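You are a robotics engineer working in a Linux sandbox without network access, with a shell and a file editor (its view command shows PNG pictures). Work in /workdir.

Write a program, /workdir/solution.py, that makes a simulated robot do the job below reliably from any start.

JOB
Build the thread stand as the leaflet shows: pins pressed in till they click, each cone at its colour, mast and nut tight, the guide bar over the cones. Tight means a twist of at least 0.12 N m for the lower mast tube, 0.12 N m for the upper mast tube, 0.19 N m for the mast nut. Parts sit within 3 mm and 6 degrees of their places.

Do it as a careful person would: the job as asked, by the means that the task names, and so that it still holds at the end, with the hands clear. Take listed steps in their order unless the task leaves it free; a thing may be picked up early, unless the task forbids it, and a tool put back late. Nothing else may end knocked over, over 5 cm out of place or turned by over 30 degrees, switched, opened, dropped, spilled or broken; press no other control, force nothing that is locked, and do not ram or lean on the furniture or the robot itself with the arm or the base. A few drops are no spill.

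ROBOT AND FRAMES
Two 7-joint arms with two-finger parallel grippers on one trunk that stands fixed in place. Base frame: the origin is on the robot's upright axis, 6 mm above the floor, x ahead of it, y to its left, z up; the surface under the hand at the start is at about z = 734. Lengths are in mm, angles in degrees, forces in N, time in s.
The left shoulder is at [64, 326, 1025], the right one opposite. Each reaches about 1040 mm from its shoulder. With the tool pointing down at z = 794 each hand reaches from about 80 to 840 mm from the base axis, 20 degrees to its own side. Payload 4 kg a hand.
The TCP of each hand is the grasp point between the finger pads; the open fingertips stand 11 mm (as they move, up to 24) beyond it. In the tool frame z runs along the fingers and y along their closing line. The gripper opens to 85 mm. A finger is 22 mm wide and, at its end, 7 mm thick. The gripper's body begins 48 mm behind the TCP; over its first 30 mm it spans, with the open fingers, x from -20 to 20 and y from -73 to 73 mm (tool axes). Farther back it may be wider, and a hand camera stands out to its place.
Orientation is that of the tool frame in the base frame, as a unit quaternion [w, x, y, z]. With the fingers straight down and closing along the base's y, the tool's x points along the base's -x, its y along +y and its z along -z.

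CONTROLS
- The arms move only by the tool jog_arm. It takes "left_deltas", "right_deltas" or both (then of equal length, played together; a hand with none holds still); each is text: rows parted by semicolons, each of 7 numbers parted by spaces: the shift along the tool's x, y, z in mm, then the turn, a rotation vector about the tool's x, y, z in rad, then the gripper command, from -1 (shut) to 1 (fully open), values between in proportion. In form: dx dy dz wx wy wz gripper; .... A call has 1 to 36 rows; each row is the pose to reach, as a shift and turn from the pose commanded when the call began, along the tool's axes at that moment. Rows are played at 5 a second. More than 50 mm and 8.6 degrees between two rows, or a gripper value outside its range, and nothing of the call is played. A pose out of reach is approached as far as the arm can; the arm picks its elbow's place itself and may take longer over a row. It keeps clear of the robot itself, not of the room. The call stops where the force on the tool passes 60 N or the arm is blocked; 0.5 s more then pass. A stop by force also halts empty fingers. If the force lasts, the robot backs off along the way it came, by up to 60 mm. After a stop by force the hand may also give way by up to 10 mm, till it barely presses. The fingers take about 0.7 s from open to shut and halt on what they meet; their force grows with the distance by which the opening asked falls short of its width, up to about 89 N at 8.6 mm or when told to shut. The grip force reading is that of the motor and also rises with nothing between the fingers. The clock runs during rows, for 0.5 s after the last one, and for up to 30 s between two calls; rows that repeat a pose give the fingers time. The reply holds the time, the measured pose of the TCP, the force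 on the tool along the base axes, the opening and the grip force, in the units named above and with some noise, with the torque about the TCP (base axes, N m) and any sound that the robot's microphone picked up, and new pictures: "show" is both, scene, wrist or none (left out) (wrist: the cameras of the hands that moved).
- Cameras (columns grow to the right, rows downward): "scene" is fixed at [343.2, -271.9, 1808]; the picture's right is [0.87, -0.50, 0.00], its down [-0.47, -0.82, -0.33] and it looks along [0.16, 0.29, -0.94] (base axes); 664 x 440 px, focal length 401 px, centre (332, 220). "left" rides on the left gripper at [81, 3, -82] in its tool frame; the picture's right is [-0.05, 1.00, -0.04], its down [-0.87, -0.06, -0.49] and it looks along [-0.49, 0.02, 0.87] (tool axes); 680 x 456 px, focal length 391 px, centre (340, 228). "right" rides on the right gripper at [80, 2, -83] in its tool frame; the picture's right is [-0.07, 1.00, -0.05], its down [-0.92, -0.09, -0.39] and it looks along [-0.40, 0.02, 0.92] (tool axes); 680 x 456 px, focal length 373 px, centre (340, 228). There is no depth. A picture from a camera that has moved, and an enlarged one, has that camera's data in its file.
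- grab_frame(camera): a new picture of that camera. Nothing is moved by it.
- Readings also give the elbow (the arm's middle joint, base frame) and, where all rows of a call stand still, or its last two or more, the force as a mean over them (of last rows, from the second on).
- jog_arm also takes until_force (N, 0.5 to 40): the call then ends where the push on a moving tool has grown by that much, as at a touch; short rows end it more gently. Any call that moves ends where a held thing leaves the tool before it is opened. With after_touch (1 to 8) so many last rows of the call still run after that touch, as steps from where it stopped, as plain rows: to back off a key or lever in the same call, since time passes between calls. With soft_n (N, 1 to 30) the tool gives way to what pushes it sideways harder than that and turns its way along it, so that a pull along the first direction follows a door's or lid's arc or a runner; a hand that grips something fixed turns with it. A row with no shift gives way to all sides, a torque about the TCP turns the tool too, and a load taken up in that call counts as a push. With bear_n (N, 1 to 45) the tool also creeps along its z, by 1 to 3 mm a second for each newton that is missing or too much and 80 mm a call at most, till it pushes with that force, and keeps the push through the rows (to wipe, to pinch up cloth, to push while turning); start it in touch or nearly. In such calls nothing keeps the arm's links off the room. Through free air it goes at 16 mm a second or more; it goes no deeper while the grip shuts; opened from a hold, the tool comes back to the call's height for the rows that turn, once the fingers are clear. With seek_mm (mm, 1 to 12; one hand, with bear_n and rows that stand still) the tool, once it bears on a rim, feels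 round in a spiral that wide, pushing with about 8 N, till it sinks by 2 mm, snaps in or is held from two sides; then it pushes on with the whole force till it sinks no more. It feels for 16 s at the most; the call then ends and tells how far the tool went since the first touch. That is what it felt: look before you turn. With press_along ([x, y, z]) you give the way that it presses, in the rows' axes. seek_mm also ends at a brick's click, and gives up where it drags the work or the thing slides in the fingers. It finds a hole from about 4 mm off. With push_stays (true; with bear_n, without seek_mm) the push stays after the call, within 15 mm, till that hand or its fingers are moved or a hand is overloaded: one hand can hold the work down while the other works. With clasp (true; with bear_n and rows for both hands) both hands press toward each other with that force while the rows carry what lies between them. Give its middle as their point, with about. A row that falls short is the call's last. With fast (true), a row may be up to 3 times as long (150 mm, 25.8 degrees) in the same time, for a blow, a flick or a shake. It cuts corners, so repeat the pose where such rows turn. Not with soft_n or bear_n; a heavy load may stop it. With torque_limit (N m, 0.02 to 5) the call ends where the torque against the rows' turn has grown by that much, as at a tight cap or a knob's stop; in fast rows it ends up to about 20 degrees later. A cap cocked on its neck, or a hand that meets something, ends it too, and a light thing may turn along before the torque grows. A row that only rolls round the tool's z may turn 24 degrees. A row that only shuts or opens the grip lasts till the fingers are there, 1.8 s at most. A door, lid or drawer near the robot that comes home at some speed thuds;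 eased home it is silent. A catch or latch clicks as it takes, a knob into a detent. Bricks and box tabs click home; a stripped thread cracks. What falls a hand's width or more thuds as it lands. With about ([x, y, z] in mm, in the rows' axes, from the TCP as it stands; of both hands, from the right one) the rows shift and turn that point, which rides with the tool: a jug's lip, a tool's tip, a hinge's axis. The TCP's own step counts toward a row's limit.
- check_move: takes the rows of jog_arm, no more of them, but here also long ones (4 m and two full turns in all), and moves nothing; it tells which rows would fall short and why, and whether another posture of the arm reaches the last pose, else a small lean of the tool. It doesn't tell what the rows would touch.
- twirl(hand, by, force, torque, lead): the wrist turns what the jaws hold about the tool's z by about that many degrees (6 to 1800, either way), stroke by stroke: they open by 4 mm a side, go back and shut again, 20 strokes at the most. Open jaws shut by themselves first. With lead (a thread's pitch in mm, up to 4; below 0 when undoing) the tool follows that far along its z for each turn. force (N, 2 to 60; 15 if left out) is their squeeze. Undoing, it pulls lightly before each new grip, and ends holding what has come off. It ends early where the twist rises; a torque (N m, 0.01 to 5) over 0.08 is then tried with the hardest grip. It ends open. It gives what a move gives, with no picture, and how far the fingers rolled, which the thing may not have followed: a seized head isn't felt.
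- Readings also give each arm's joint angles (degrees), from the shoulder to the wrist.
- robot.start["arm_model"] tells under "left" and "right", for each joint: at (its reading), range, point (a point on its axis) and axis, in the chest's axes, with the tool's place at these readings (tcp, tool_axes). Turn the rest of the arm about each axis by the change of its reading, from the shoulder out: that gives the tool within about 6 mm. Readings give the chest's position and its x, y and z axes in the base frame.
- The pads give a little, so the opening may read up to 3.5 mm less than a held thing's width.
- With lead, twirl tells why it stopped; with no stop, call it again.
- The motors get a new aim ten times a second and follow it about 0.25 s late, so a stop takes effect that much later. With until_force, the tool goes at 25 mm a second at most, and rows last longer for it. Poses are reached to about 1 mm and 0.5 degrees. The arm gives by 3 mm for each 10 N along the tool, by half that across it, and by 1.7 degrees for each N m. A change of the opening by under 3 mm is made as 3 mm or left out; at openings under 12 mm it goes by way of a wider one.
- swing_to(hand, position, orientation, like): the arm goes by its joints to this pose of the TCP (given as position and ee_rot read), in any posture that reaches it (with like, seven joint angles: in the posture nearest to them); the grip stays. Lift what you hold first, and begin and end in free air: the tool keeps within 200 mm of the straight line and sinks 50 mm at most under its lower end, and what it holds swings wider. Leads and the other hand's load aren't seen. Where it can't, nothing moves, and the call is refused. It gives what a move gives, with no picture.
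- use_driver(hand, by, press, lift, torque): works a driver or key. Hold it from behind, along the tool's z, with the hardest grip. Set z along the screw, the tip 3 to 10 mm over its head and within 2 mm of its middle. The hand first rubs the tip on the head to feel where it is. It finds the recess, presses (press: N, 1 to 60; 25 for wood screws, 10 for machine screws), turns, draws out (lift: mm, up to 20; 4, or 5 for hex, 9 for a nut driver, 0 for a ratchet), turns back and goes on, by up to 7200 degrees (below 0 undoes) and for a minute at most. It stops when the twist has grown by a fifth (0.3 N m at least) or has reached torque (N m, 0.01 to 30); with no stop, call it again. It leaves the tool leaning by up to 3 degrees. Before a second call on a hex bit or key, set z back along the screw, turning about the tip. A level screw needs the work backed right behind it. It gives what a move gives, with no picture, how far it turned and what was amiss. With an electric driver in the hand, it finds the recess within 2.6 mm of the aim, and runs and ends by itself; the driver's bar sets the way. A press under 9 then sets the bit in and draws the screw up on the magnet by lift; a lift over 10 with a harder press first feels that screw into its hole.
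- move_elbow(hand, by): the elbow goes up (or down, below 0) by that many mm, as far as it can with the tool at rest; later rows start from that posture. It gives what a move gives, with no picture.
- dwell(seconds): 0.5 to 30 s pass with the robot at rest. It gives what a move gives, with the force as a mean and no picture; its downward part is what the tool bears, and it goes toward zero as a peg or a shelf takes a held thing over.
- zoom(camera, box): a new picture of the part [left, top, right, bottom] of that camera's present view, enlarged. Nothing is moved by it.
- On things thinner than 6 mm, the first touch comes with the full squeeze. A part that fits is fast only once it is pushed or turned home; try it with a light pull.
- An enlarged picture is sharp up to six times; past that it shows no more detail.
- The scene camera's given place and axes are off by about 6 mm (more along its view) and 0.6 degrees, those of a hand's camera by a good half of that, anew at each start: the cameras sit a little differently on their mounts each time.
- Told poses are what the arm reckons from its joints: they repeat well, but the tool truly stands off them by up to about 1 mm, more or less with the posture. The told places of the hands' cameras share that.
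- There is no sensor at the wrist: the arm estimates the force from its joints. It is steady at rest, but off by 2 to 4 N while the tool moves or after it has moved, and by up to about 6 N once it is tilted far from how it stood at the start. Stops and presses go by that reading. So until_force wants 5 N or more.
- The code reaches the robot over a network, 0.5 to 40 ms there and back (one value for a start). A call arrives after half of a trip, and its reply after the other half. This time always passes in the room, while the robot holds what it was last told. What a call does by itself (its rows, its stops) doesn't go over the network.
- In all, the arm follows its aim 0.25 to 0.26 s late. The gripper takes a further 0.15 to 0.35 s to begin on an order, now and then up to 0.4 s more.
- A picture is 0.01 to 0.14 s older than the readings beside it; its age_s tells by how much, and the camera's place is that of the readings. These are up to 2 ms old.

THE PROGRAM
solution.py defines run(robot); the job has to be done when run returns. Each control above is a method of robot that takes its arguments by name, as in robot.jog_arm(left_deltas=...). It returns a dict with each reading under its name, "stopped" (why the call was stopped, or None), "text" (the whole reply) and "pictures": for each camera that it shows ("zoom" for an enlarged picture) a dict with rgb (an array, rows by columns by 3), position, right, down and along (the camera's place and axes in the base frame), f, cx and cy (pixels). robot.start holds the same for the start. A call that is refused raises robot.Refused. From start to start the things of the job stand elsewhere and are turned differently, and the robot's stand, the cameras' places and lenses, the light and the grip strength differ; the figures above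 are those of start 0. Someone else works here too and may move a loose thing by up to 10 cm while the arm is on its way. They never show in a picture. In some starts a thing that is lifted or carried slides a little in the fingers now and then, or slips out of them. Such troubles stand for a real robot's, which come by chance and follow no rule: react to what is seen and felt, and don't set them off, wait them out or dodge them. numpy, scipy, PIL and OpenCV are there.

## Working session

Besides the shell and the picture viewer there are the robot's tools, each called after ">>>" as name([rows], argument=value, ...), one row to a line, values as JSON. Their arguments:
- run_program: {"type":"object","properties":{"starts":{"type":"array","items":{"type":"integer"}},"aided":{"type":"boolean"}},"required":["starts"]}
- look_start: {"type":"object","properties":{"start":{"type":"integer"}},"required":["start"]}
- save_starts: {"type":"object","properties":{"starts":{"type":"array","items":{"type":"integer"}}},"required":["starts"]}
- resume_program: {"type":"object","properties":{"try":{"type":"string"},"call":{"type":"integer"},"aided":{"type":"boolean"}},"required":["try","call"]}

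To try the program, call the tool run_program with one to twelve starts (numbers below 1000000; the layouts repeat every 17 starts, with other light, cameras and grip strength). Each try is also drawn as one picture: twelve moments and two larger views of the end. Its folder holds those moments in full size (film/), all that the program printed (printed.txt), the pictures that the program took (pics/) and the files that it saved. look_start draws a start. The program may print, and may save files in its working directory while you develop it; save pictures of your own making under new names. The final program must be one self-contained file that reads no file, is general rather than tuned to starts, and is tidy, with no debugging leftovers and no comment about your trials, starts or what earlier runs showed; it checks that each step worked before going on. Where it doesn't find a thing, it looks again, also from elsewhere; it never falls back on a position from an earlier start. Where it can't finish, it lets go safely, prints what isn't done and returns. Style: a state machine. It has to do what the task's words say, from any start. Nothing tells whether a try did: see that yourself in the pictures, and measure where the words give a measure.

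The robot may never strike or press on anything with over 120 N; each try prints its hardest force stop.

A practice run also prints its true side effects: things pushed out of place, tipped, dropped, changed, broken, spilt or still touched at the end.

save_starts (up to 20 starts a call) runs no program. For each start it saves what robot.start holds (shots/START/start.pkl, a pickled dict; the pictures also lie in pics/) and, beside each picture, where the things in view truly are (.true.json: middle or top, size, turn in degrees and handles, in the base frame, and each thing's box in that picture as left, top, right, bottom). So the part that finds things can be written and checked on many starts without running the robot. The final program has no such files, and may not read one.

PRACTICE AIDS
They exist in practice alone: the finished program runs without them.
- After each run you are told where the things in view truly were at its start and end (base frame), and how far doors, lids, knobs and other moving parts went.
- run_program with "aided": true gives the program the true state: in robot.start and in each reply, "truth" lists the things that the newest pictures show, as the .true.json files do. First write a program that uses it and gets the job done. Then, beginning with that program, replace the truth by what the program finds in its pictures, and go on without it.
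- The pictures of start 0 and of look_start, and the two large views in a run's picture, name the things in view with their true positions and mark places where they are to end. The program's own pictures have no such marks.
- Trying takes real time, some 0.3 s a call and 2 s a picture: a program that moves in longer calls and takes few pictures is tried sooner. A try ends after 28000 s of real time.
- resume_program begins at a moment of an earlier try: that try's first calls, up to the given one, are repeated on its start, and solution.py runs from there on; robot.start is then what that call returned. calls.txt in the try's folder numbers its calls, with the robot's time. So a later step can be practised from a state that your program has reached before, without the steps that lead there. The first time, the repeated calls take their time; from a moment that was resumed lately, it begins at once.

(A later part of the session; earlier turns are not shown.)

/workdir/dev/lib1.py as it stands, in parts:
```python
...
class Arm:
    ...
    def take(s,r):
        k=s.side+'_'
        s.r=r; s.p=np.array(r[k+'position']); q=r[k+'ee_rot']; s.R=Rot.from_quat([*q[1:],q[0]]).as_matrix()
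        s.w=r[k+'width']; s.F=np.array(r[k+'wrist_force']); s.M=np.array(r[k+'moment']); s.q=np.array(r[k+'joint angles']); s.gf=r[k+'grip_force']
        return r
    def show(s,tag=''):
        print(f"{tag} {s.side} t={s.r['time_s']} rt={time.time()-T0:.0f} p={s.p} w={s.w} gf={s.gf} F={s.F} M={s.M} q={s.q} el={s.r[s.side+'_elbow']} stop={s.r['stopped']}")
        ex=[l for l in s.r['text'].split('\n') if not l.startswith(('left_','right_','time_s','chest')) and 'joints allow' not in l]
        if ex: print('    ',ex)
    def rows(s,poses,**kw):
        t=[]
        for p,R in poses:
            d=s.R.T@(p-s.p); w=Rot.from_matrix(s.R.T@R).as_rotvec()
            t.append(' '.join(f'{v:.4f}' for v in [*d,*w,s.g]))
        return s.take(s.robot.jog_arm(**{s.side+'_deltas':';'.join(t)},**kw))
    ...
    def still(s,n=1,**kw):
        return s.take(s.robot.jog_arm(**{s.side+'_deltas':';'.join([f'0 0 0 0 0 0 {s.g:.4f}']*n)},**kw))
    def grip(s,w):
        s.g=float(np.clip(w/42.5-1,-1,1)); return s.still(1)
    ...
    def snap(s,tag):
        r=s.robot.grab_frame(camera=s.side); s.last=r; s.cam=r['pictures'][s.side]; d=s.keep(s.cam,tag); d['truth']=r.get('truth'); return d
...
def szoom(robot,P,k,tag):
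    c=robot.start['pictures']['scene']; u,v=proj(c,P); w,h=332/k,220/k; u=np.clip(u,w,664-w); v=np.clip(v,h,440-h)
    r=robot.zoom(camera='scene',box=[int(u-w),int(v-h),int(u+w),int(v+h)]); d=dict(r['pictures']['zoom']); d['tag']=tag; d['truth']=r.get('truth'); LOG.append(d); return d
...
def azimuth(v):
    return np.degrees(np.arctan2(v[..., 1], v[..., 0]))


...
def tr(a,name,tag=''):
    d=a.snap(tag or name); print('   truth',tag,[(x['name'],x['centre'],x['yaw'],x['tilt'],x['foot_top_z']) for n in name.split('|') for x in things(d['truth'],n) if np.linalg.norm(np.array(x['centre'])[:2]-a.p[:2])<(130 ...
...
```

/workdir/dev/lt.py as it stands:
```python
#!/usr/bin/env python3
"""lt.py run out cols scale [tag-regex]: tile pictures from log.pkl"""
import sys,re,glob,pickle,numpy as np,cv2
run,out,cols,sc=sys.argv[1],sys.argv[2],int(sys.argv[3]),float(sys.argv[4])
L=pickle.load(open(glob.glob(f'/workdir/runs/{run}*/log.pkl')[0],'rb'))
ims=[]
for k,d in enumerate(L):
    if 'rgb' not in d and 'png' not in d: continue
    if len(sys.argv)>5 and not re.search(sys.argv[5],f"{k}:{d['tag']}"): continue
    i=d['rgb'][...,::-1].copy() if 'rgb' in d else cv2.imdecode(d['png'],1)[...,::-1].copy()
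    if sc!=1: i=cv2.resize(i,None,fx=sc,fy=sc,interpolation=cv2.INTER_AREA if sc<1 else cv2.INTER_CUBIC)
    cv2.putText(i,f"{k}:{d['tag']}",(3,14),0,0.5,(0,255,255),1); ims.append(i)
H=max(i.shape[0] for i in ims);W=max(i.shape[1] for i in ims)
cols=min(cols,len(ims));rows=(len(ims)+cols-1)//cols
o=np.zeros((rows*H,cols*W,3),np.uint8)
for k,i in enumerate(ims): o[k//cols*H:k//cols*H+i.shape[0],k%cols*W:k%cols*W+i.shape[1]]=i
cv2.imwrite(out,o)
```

View /workdir/v/a.png

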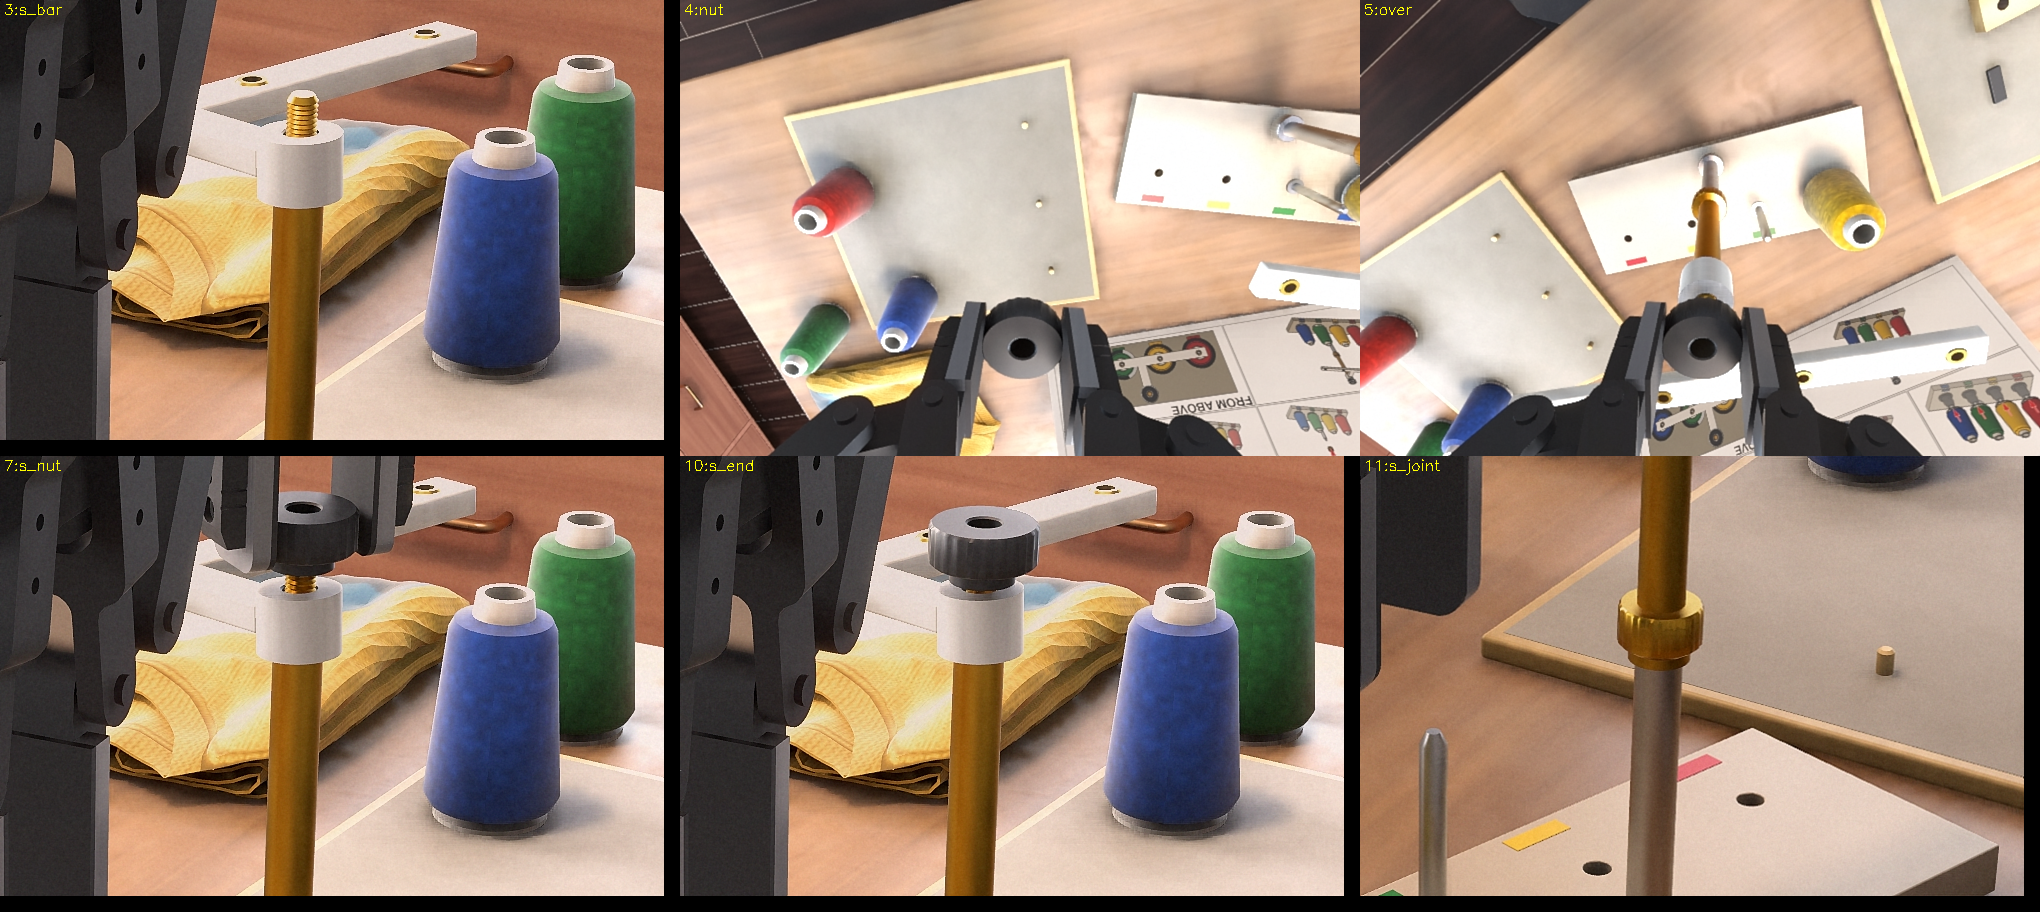

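```bash
cd /workdir && grep twirl runs/012_start15/calls.txt; cat > dev/e7.py <<'E'
def main(robot):
    L=Arm(robot,'left'); R=Arm(robot,'right')
    robot.start['pictures'].update(robot.grab_frame(camera='scene')['pictures'])
    s3=np.array([508.1,37.6,955])
    for tq in (.22,.22,.3,.45,.7):
        R.take(robot.twirl(hand='right',by=1800,force=30,torque=tq,lead=1.25)); R.show(f'twirl {tq}'); tr(R,'mast|base|bar'); szoom(robot,s3,6,'s_nut')
    R.g=0; R.grip(50); R.rows([(R.p+[0,0,40],R.R)])
E
cat dev/lib1.py dev/e7.py > solution.py
```

```text
96 178.0 s twirl
187 367.2 s twirl
240 492.2 s twirl
242 514.5 s twirl
```

>>> resume_program(try="012_start15", call=242, aided=true)

```text
start 15: the program ran to its end; ended at 643 s after 18 calls; force stops 0; side effects: none; picture: runs/013_start15/film.png
truly, at the start (base frame, mm): thread stand base middle [603.0, 19.0, 754.0], turned 60.0 degrees; cone holder middle [483.0, 441.0, 765.0], turned 150.0 degrees; red thread cone middle [451.0, -374.0, 793.0], turned -27.0 degrees; cone holder middle [480.0, 375.0, 765.0], turned -12.0 degrees; yellow thread cone middle [440.0, -257.0, 793.0], turned -94.0 degrees; cone holder middle [514.0, 250.0, 765.0], turned -154.0 degrees; green thread cone middle [595.0, -481.0, 784.0], turned -33.0 degrees; cone holder middle [456.0, 321.0, 765.0], turned -139.0 degrees; blue thread cone middle [586.0, -359.0, 793.0], turned 59.0 degrees; thread guide bar middle [616.0, 306.0, 756.0], turned 80.0 degrees; spool pin middle [559.0, 402.0, 790.0], turned -9.0 degrees; spool pin middle [573.0, 356.0, 788.0], turned -23.0 degrees; spool pin middle [547.0, 323.0, 790.0], turned 80.0 degrees; spool pin middle [541.0, 284.0, 790.0], turned -9.0 degrees; lower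 mast tube middle [522.0, -220.0, 804.0], turned 52.0 degrees; upper mast tube middle [611.0, -191.0, 812.0], turned 137.0 degrees
truly, at the end (base frame, mm): thread stand base middle [541.0, 24.0, 754.0], turned 68.0 degrees; cone holder middle [483.0, 441.0, 765.0], turned 150.0 degrees; red thread cone middle [451.0, -374.0, 793.0], turned -27.0 degrees; cone holder middle [480.0, 375.0, 765.0], turned -12.0 degrees; yellow thread cone middle [593.0, 108.0, 809.0], turned 79.0 degrees; green thread cone middle [595.0, -481.0, 784.0], turned -33.0 degrees; cone holder middle [456.0, 321.0, 765.0], turned -139.0 degrees; blue thread cone middle [586.0, -359.0, 793.0], turned 59.0 degrees; thread guide bar middle [531.0, 28.0, 965.0], turned 67.0 degrees; spool pin middle [559.0, 402.0, 790.0], turned -9.0 degrees; spool pin middle [547.0, 323.0, 790.0], turned 80.0 degrees; spool pin middle [570.0, 48.0, 786.0], turned -10.0 degrees; lower mast tube middle [508.0, 38.0, 813.0], turned 106.0 degrees; upper mast tube middle [508.0, 38.0, 921.0], turned -86.0 degrees; mast nut middle [508.0, 38.0, 981.0], turned 115.0 degrees; spool pin board middle [565.0, 341.0, 751.0], turned -99.0 degrees
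 0.16 -0.29] q=[ 34.2  40.6 -13.   56.6   9.8  84.   14.1] el=[289.1, -182.0, 1345.1] stop=the twist at the wrist rose to the torque asked for
     ['fingers rolled: 42.0', 'strokes: 2', 'stopped: the twist at the wrist rose to the torque asked for']
   truth  [('lower mast tube', [508.0, 38.0, 813.0], 105.0, 0, [758.0, 867.0]), ('upper mast tube', [508.0, 38.0, 921.0], -87.0, 0, [857.0, 984.0]), ('thread stand base', [541.0, 24.0, 754.0], 68.0, 0, [740.0, 768.0]), ('thread guide bar', [531.0, 27.0, 965.0], 66.0, 0, [957.0, 973.0])]
twirl 0.3 right t=615.8 rt=446 p=[ 508.    37.9 1002. ] w=41.0 gf=0.1 F=[-0.8 -1.7  0.4] M=[ 0.17  0.03 -0.02] q=[ 34.9  40.6 -11.1  56.2   8.2  84.4   6.1] el=[286.9, -178.0, 1344.9] stop=the twist at the wrist rose to the torque asked for
     ['fingers rolled: 2.0', 'strokes: 2', 'stopped: the twist at the wrist rose to the torque asked for']
   truth  [('lower mast tube', [508.0, 38.0, 813.0], 105.0, 0, [758.0, 867.0]), ('upper mast tube', [508.0, 38.0, 921.0], -87.0, 0, [857.0, 984.0]), ('thread stand base', [541.0, 24.0, 754.0], 68.0, 0, [740.0, 768.0]), ('thread guide bar', [531.0, 28.0, 965.0], 66.0, 0, [957.0, 973.0])]
twirl 0.45 right t=628.4 rt=473 p=[ 508.    37.9 1002.3] w=41.0 gf=0.1 F=[1.  0.1 0.7] M=[-0.26  0.24 -0.21] q=[35.7 40.6 -8.9 56.   6.6 84.5 -3.1] el=[285.0, -175.1, 1345.0] stop=the twist at the wrist rose to the torque asked for
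     ['fingers rolled: 2.0', 'strokes: 2', 'stopped: the twist at the wrist rose to the torque asked for']
   truth  [('lower mast tube', [508.0, 38.0, 813.0], 106.0, 0, [758.0, 867.0]), ('upper mast tube', [508.0, 38.0, 921.0], -86.0, 0, [857.0, 984.0]), ('thread stand base', [541.0, 24.0, 754.0], 68.0, 0, [740.0, 768.0]), ('thread guide bar', [531.0, 28.0, 965.0], 67.0, 0, [957.0, 973.0])]
twirl 0.7 right t=641.1 rt=502 p=[ 508.    38.1 1002.5] w=41.0 gf=0.0 F=[-0.1 -1.2  1.3] M=[ 0.28  0.12 -0.15] q=[ 36.9  40.6  -6.4  55.7   5.   84.9 -13.6] el=[281.9, -170.0, 1344.9] stop=the twist at the wrist rose to the torque asked for
     ['fingers rolled: 2.0', 'strokes: 2', 'stopped: the twist at the wrist rose to the torque asked for']
   truth  [('lower mast tube', [508.0, 38.0, 813.0], 106.0, 0, [758.0, 867.0]), ('upper mast tube', [508.0, 38.0, 921.0], -86.0, 0, [857.0, 984.0]), ('mast nut', [508.0, 38.0, 981.0], 115.0, 0, [973.0, 988.0]), ('thread stand base', [541.0, 24.0, 754.0], 68.0, 0, [740.0, 768.0]), ('thread guide bar', [531.0, 28.0, 965.0], 67.0, 0, [957.0, 973.0])]
```

```bash
cd /workdir; sed -e 's/ el=\[[^]]*\]//' -e 's/ q=\[[^]]*\]//' $(ls -d runs/*|tail -1)/printed.txt | grep -v '^   err\|"stopped in' | cut -c1-400 | head -4; dev/lt.py 013 v/a.png 3 .8 '[159]:s_'
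```

```text
twirl 0.22 right t=578.8 rt=365 p=[ 507.9   38.5 1001.7] w=41.0 gf=0.0 F=[ 0.5 -0.9  2.1] M=[ 0.09  0.33 -0.18] stop=None
     ['fingers rolled: 730.0', 'strokes: 5']
   truth  [('lower mast tube', [508.0, 38.0, 813.0], 104.0, 0, [758.0, 867.0]), ('upper mast tube', [508.0, 38.0, 921.0], -88.0, 0, [857.0, 984.0]), ('mast nut', [508.0, 38.0, 981.0], -160.0, 0, [973.0, 988.0]), ('thread stand base', [541.0, 24.0, 754.0], 68.0, 0, [740.0, 768.0]), ('thread guide bar', [531.0, 27.0, 965.0], 65.0, 0, [956.0, 973.0])]
twirl 0.22 right t=603.2 rt=416 p=[ 507.7   38.  1001.8] w=41.0 gf=0.1 F=[0.2 0.3 0. ] M=[-0.14  0.16 -0.29] stop=the twist at the wrist rose to the torque asked for
```

View /workdir/v/a.png

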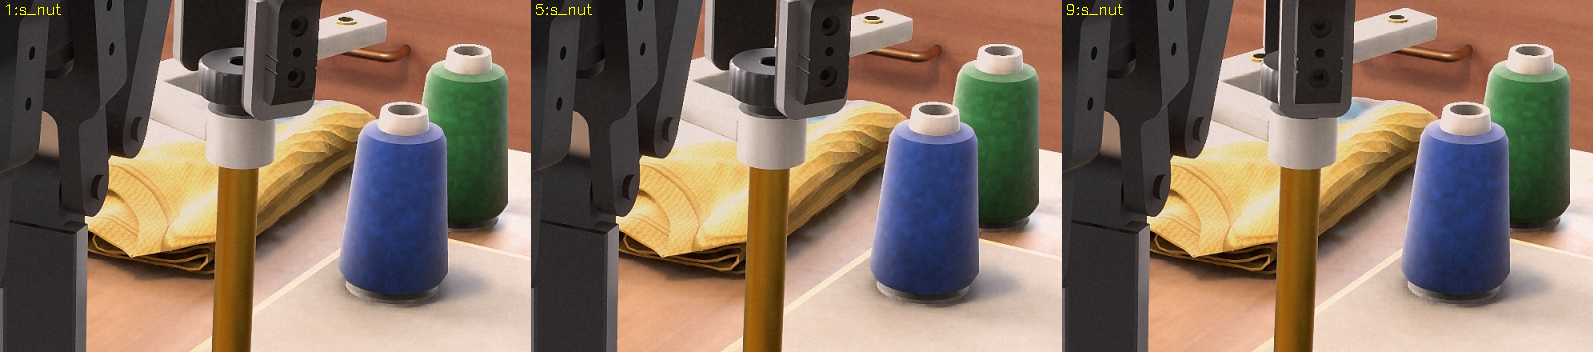

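```bash
cd /workdir
cat > dev/e8.py <<'E'
def main(robot):
    R=Arm(robot,'right')
    def roll(d,n=3,tag='',pic=False):
        R.take(robot.jog_arm(right_deltas=';'.join([f'0 0 0 0 0 {np.radians(d):.5f} {R.g}']*n)))
        y=''
        if pic: y=[(x['yaw']) for x in R.snap('t')['truth'] if 'lower' in x['name'] or 'base' in x['name']]
        print(tag,f'yaw {azimuth(R.R[:,0]):.1f} M {R.M} F {R.F} w {R.w}',y,R.r.get('heard',''),R.r['stopped'] or '')
    R.grip(22)
    for i in range(4): roll(-20,tag='free ccw')
    R.grip(0); roll(0,tag='shut',pic=True)
    for i in range(10): roll(-1,tag='loosen',pic=i%3==2)
    for i in range(6): roll(-5,tag='loosen',pic=i%3==2)
    for i in range(5): roll(5,tag='tighten',pic=i%3==2)
    m0=R.M[2]
    for i in range(40):
        roll(2,tag='tighten',pic=i%3==2)
        if abs(R.M[2]-m0)>.9: break
    R.grip(22); roll(0,tag='open',pic=True)
E
cat dev/lib1.py dev/e8.py > solution.py
```

```text
(no output)
```

>>> resume_program(try="009_start15", call=98, aided=true)

```text
start 15: the program ran to its end; ended at 257 s after 91 calls; force stops 0; side effects: the hand isn't clear of stand lower; picture: runs/014_start15/film.png
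truly, at the start (base frame, mm): thread stand base middle [603.0, 19.0, 754.0], turned 60.0 degrees; cone holder middle [483.0, 441.0, 765.0], turned 150.0 degrees; red thread cone middle [451.0, -374.0, 793.0], turned -27.0 degrees; cone holder middle [480.0, 375.0, 765.0], turned -12.0 degrees; yellow thread cone middle [440.0, -257.0, 793.0], turned -94.0 degrees; cone holder middle [514.0, 250.0, 765.0], turned -154.0 degrees; green thread cone middle [595.0, -481.0, 784.0], turned -33.0 degrees; cone holder middle [456.0, 321.0, 765.0], turned -139.0 degrees; blue thread cone middle [586.0, -359.0, 793.0], turned 59.0 degrees; thread guide bar middle [616.0, 306.0, 756.0], turned 80.0 degrees; spool pin middle [559.0, 402.0, 790.0], turned -9.0 degrees; spool pin middle [573.0, 356.0, 788.0], turned -23.0 degrees; spool pin middle [547.0, 323.0, 790.0], turned 80.0 degrees; spool pin middle [541.0, 284.0, 790.0], turned -9.0 degrees; lower mast tube middle [522.0, -220.0, 804.0], turned 52.0 degrees; upper mast tube middle [611.0, -191.0, 812.0], turned 137.0 degrees
truly, at the end (base frame, mm): thread stand base middle [541.0, 24.0, 754.0], turned 68.0 degrees; cone holder middle [483.0, 441.0, 765.0], turned 150.0 degrees; red thread cone middle [451.0, -374.0, 793.0], turned -27.0 degrees; cone holder middle [480.0, 375.0, 765.0], turned -12.0 degrees; yellow thread cone middle [440.0, -257.0, 793.0], turned -94.0 degrees; cone holder middle [514.0, 250.0, 765.0], turned -154.0 degrees; green thread cone middle [595.0, -481.0, 784.0], turned -33.0 degrees; cone holder middle [456.0, 321.0, 765.0], turned -139.0 degrees; blue thread cone middle [586.0, -359.0, 793.0], turned 59.0 degrees; thread guide bar middle [616.0, 306.0, 756.0], turned 81.0 degrees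; spool pin middle [559.0, 402.0, 790.0], turned -9.0 degrees; spool pin middle [595.0, 108.0, 786.0], turned -23.0 degrees; spool pin middle [547.0, 323.0, 790.0], turned 80.0 degrees; spool pin middle [570.0, 48.0, 786.0], turned -10.0 degrees; lower mast tube middle [508.0, 38.0, 813.0], turned 103.0 degrees; upper mast tube middle [611.0, -191.0, 812.0], turned 137.0 degrees
 w 12.9 [68.0, 107.0]  
tighten yaw 5.2 M [ 0.13  0.48 -0.06] F [ 0.9 -1.8 -0.7] w 12.9   
tighten yaw 2.9 M [ 0.09  0.6  -0.09] F [ 2.3 -1.2  1.1] w 12.9   
tighten yaw 1.7 M [-0.05  0.46  0.31] F [ 1.4 -1.3  1.1] w 12.9 [68.0, 103.0]  
tighten yaw -0.3 M [0.02 0.37 0.44] F [ 1.1 -1.7  1. ] w 12.9   
tighten yaw -2.5 M [-0.06  0.39  0.25] F [ 1.  -1.  -0.4] w 12.9   
tighten yaw -4.6 M [-0.05  0.17  0.24] F [ 0.6 -0.7  1.3] w 12.9 [68.0, 103.0]  
tighten yaw -6.5 M [0.2  0.5  0.08] F [ 2.3 -1.5  0.4] w 12.9   
tighten yaw -8.7 M [0.01 0.51 0.09] F [ 2.9 -0.9  0. ] w 12.9   
tighten yaw -10.6 M [0.27 0.25 0.16] F [ 0.6 -0.9 -0.1] w 12.9 [68.0, 103.0]  
tighten yaw -12.4 M [-0.08  0.38  0.25] F [ 1.6 -0.2  1.3] w 12.9   
tighten yaw -14.6 M [0.08 0.35 0.1 ] F [ 1.3 -1.6  0.5] w 12.9   
tighten yaw -16.3 M [0.07 0.23 0.09] F [ 0.7 -0.4  1.7] w 12.9 [68.0, 103.0]  
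tighten yaw -18.4 M [0.38 0.4  0.19] F [ 1.5 -2.   0.5] w 12.9   
tighten yaw -20.5 M [0.49 0.34 0.18] F [ 1.9 -2.4  1.3] w 12.9   
tighten yaw -22.4 M [0.3  0.12 0.2 ] F [ 1.  -1.7  0.3] w 12.9 [68.0, 103.0]  
tighten yaw -24.6 M [0.35 0.27 0.21] F [ 2.2 -3.9  1.8] w 12.9   
tighten yaw -26.6 M [0.35 0.24 0.21] F [ 2.8 -3.2  2. ] w 12.9   
tighten yaw -28.5 M [0.53 0.27 0.2 ] F [ 1.9 -5.1  2.5] w 12.9 [68.0, 103.0]  
tighten yaw -30.7 M [0.41 0.48 0.31] F [ 3.9 -4.9  1.7] w 12.9   
tighten yaw -32.4 M [0.03 0.48 0.27] F [ 3.1 -1.7  1. ] w 12.9   
tighten yaw -34.2 M [0.13 0.43 0.3 ] F [ 1.9 -1.8  0.7] w 12.9 [68.0, 103.0]  
tighten yaw -36.4 M [0.33 0.28 0.37] F [ 1.7 -1.8  1.2] w 12.9   
tighten yaw -38.5 M [0.38 0.1  0.44] F [ 0.7 -2.2  0.8] w 12.9   
tighten yaw -40.6 M [ 0.21 -0.1   0.36] F [ 0.1 -1.6  1.6] w 12.9 [68.0, 103.0]  
tighten yaw -42.5 M [0.43 0.26 0.3 ] F [ 1.2 -2.8  0.9] w 12.9   
tighten yaw -44.7 M [0.26 0.07 0.2 ] F [ 0.5 -4.   0.6] w 12.9   
tighten yaw -46.5 M [0.21 0.2  0.25] F [ 1.2 -3.3 -0.1] w 12.9 [68.0, 103.0]  
tighten yaw -48.5 M [0.33 0.3  0.17] F [ 0.9 -3.5  1.7] w 12.9   
tighten yaw -50.4 M [0.44 0.31 0.29] F [ 1.8 -4.8 -0.3] w 12.9   
tighten yaw -52.1 M [0.33 0.36 0.3 ] F [ 1.8 -2.7  0.4] w 12.9 [68.0, 103.0]  
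tighten yaw -54.3 M [0.46 0.48 0.33] F [ 1.8 -2.2  2.4] w 12.9   
tighten yaw -56.5 M [0.51 0.28 0.35] F [ 0.9 -2.8  0.6] w 12.9   
tighten yaw -58.4 M [0.39 0.29 0.33] F [ 1.  -2.8  1.6] w 12.9 [68.0, 103.0]  
tighten yaw -60.8 M [0.26 0.14 0.19] F [ 0.3 -3.6  0.5] w 12.9   
open yaw -61.3 M [ 0.34  0.13 -0.05] F [ 0.1 -1.2  0.3] w 22.4 [68.0, 103.0]
```

```bash
cd /workdir; head -42 $(ls -d runs/*|tail -1)/printed.txt
```

```text
free ccw yaw -56.5 M [ 0.39  0.28 -0.32] F [ 0.7 -1.9  0.6] w 22.4   
free ccw yaw -36.1 M [-0.16  0.3   0.02] F [1.  0.7 2.2] w 22.4   
free ccw yaw -16.2 M [ 0.09  0.27 -0.24] F [ 0.7 -1.5  1.3] w 22.4   
free ccw yaw 3.8 M [ 0.19  0.18 -0.13] F [ 0.9 -1.6  0.2] w 22.4   
shut yaw 3.7 M [ 0.29  0.18 -0.12] F [ 0.7 -1.6  0.2] w 12.9 [68.0, 104.0]  
loosen yaw 4.5 M [ 0.31  0.41 -0.27] F [ 1.8 -1.4  1.2] w 12.9   
loosen yaw 5.4 M [ 0.32  0.39 -0.22] F [ 1.4 -1.   1.2] w 12.9   
loosen yaw 6.3 M [ 0.42  0.45 -0.35] F [ 1.7 -2.   0.5] w 12.9 [68.0, 107.0]  
loosen yaw 7.3 M [ 0.39  0.35 -0.34] F [ 1.3 -1.7  0.5] w 12.9   
loosen yaw 8.4 M [ 0.16  0.43 -0.4 ] F [ 1.2 -0.7  0.8] w 12.9   
loosen yaw 9.5 M [ 0.22  0.4  -0.4 ] F [ 1.1 -1.   1.1] w 12.9 [68.0, 110.0]  
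loosen yaw 10.3 M [ 0.22  0.29 -0.39] F [ 0.8 -1.1  1.3] w 12.9   
loosen yaw 11.7 M [ 0.43  0.34 -0.39] F [ 0.4 -2.   2. ] w 12.9   
loosen yaw 12.5 M [ 0.37  0.4  -0.46] F [ 0.8 -1.4  1. ] w 12.9 [68.0, 113.0]  
loosen yaw 13.3 M [ 0.42  0.36 -0.4 ] F [ 1.2 -1.6  1.6] w 12.9   
loosen yaw 18.5 M [ 0.14  0.06 -0.4 ] F [ 0.2 -0.8  0.9] w 12.9   
loosen yaw 23.8 M [ 0.24  0.22 -0.32] F [ 0.6 -1.   1.1] w 12.9   
loosen yaw 28.7 M [ 0.15  0.43 -0.22] F [ 1.1 -1.9  0.4] w 12.9 [68.0, 129.0]  
loosen yaw 33.7 M [ 0.1   0.42 -0.18] F [ 1.3 -0.8  1.2] w 12.9   
loosen yaw 38.6 M [ 0.22  0.11 -0.18] F [-0.4 -2.3  1.2] w 12.9   
loosen yaw 43.5 M [ 0.28  0.04 -0.19] F [-0.4 -1.4  0.6] w 12.9 [68.0, 144.0]  
tighten yaw 38.8 M [ 0.07  0.04 -0.23] F [-0.1  0.8  1.8] w 12.9   
tighten yaw 33.5 M [ 0.26  0.28 -0.24] F [ 0.9 -1.4  2.1] w 12.9   
tighten yaw 28.7 M [ 0.33  0.49 -0.2 ] F [ 1.4 -1.   1.1] w 12.9 [68.0, 129.0]  
tighten yaw 23.9 M [ 0.39  0.33 -0.25] F [ 0.3 -1.6  0.3] w 12.9   
tighten yaw 18.9 M [ 0.37  0.32 -0.23] F [-0.4 -1.5  1.4] w 12.9   
tighten yaw 17.0 M [ 0.38  0.39 -0.13] F [ 1.2 -2.1  0.5] w 12.9   
tighten yaw 15.2 M [-0.07  0.54 -0.16] F [1.4 0.2 1.6] w 12.9   
tighten yaw 13.1 M [ 0.34  0.52 -0.17] F [ 2.  -2.3  0.4] w 12.9 [68.0, 113.0]  
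tighten yaw 10.7 M [ 0.45  0.34 -0.08] F [ 1.3 -2.2  2.4] w 12.9   
tighten yaw 8.9 M [ 0.64  0.42 -0.1 ] F [ 1.2 -2.9  2.2] w 12.9   
tighten yaw 6.9 M [ 0.61  0.47 -0.07] F [ 1.1 -3.3 -0.5] w 12.9 [68.0, 107.0]  
tighten yaw 5.2 M [ 0.13  0.48 -0.06] F [ 0.9 -1.8 -0.7] w 12.9   
tighten yaw 2.9 M [ 0.09  0.6  -0.09] F [ 2.3 -1.2  1.1] w 12.9   
tighten yaw 1.7 M [-0.05  0.46  0.31] F [ 1.4 -1.3  1.1] w 12.9 [68.0, 103.0]  
tighten yaw -0.3 M [0.02 0.37 0.44] F [ 1.1 -1.7  1. ] w 12.9   
tighten yaw -2.5 M [-0.06  0.39  0.25] F [ 1.  -1.  -0.4] w 12.9   
tighten yaw -4.6 M [-0.05  0.17  0.24] F [ 0.6 -0.7  1.3] w 12.9 [68.0, 103.0]  
tighten yaw -6.5 M [0.2  0.5  0.08] F [ 2.3 -1.5  0.4] w 12.9   
tighten yaw -8.7 M [0.01 0.51 0.09] F [ 2.9 -0.9  0. ] w 12.9   
tighten yaw -10.6 M [0.27 0.25 0.16] F [ 0.6 -0.9 -0.1] w 12.9 [68.0, 103.0]  
tighten yaw -12.4 M [-0.08  0.38  0.25] F [ 1.6 -0.2  1.3] w 12.9   
```

```bash
cd /workdir && ls . src dev runs && cat src/10_geometry.py
```

```text
.:
dev
pics
runs
shots
solution.py
src
start0
v

dev:
ba.py
cal0.py
cal008.pkl
e1.py
e2.py
e3.py
e4.py
e5.py
e6.py
e7.py
e8.py
fing.py
lib0.py
lib1.py
lt.py
mont.py
shape.py
shape1.py
shape2.py
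summ.py
tile.py
vis0.py

runs:
003_start4
006_start15
007_start15
008_start15
009_start15
010_start15
011_start15
012_start15
013_start15
014_start15

src:
10_geometry.py
import cv2
import numpy as np
from scipy import ndimage
from scipy.spatial.transform import Rotation

UP = np.array([0.0, 0.0, 1.0])


# ---------------------------------------------------------------- geometry

def norm(v):
    return np.linalg.norm(v, axis=-1)


def unit(v):
    v = np.asarray(v, float)
    return v / np.maximum(norm(v), 1e-9)[..., None]


def dot(a, b):
    return np.einsum("...i,...i->...", a, b)


def turn(vector):
    """Rotation matrix of a rotation vector in degrees."""
    return Rotation.from_rotvec(np.array(vector, float), degrees=True).as_matrix()


def heading(angle):
    """Level unit vector at an azimuth in degrees."""
    a = np.radians(angle)
    return np.stack([np.cos(a), np.sin(a), np.zeros_like(a)], -1)


def azimuth(v):
    return np.degrees(np.arctan2(v[..., 1], v[..., 0]))


def angle_between(a, b):
    return np.degrees(np.arctan2(norm(np.cross(a, b)), dot(a, b)))


def wrap(angle):
    return (angle + 180.0) % 360.0 - 180.0


def swing(a, b):
    """The shortest rotation that takes direction a to direction b."""
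    axis = np.cross(a, b) + 1e-8 * np.cross(a, [0.6, 0.8, 0.0])
    return turn(unit(axis) * angle_between(a, b)[..., None])


class Pose:
    """A frame: its origin p and its axes, the columns of R."""

    def __init__(self, p=(0, 0, 0), R=None):
        self.p = np.array(p, float)
        self.R = np.eye(3) if R is None else np.array(R, float)

    @property
    def axis(self):
        return self.R[:, 2]

    @property
    def tilt(self):
        return angle_between(self.axis, UP)

    def __mul__(self, other):
        return Pose(self.p + self.R @ other.p, self.R @ other.R)

    def inverse(self):
        return Pose(-self.R.T @ self.p, self.R.T)

    def at(self, local):
        return np.asarray(local, float) @ self.R.T + self.p

    def local(self, points):
        return (np.asarray(points, float) - self.p) @ self.R

    def shifted(self, by):
        return Pose(self.p + by, self.R)

    def turned(self, R, about):
        return Pose(about + R @ (self.p - about), R @ self.R)

    def nudged(self, step):
        """Shifted and turned along its own axes, by mm and degrees."""
        return self * Pose(step[:3], turn(step[3:6]))
```

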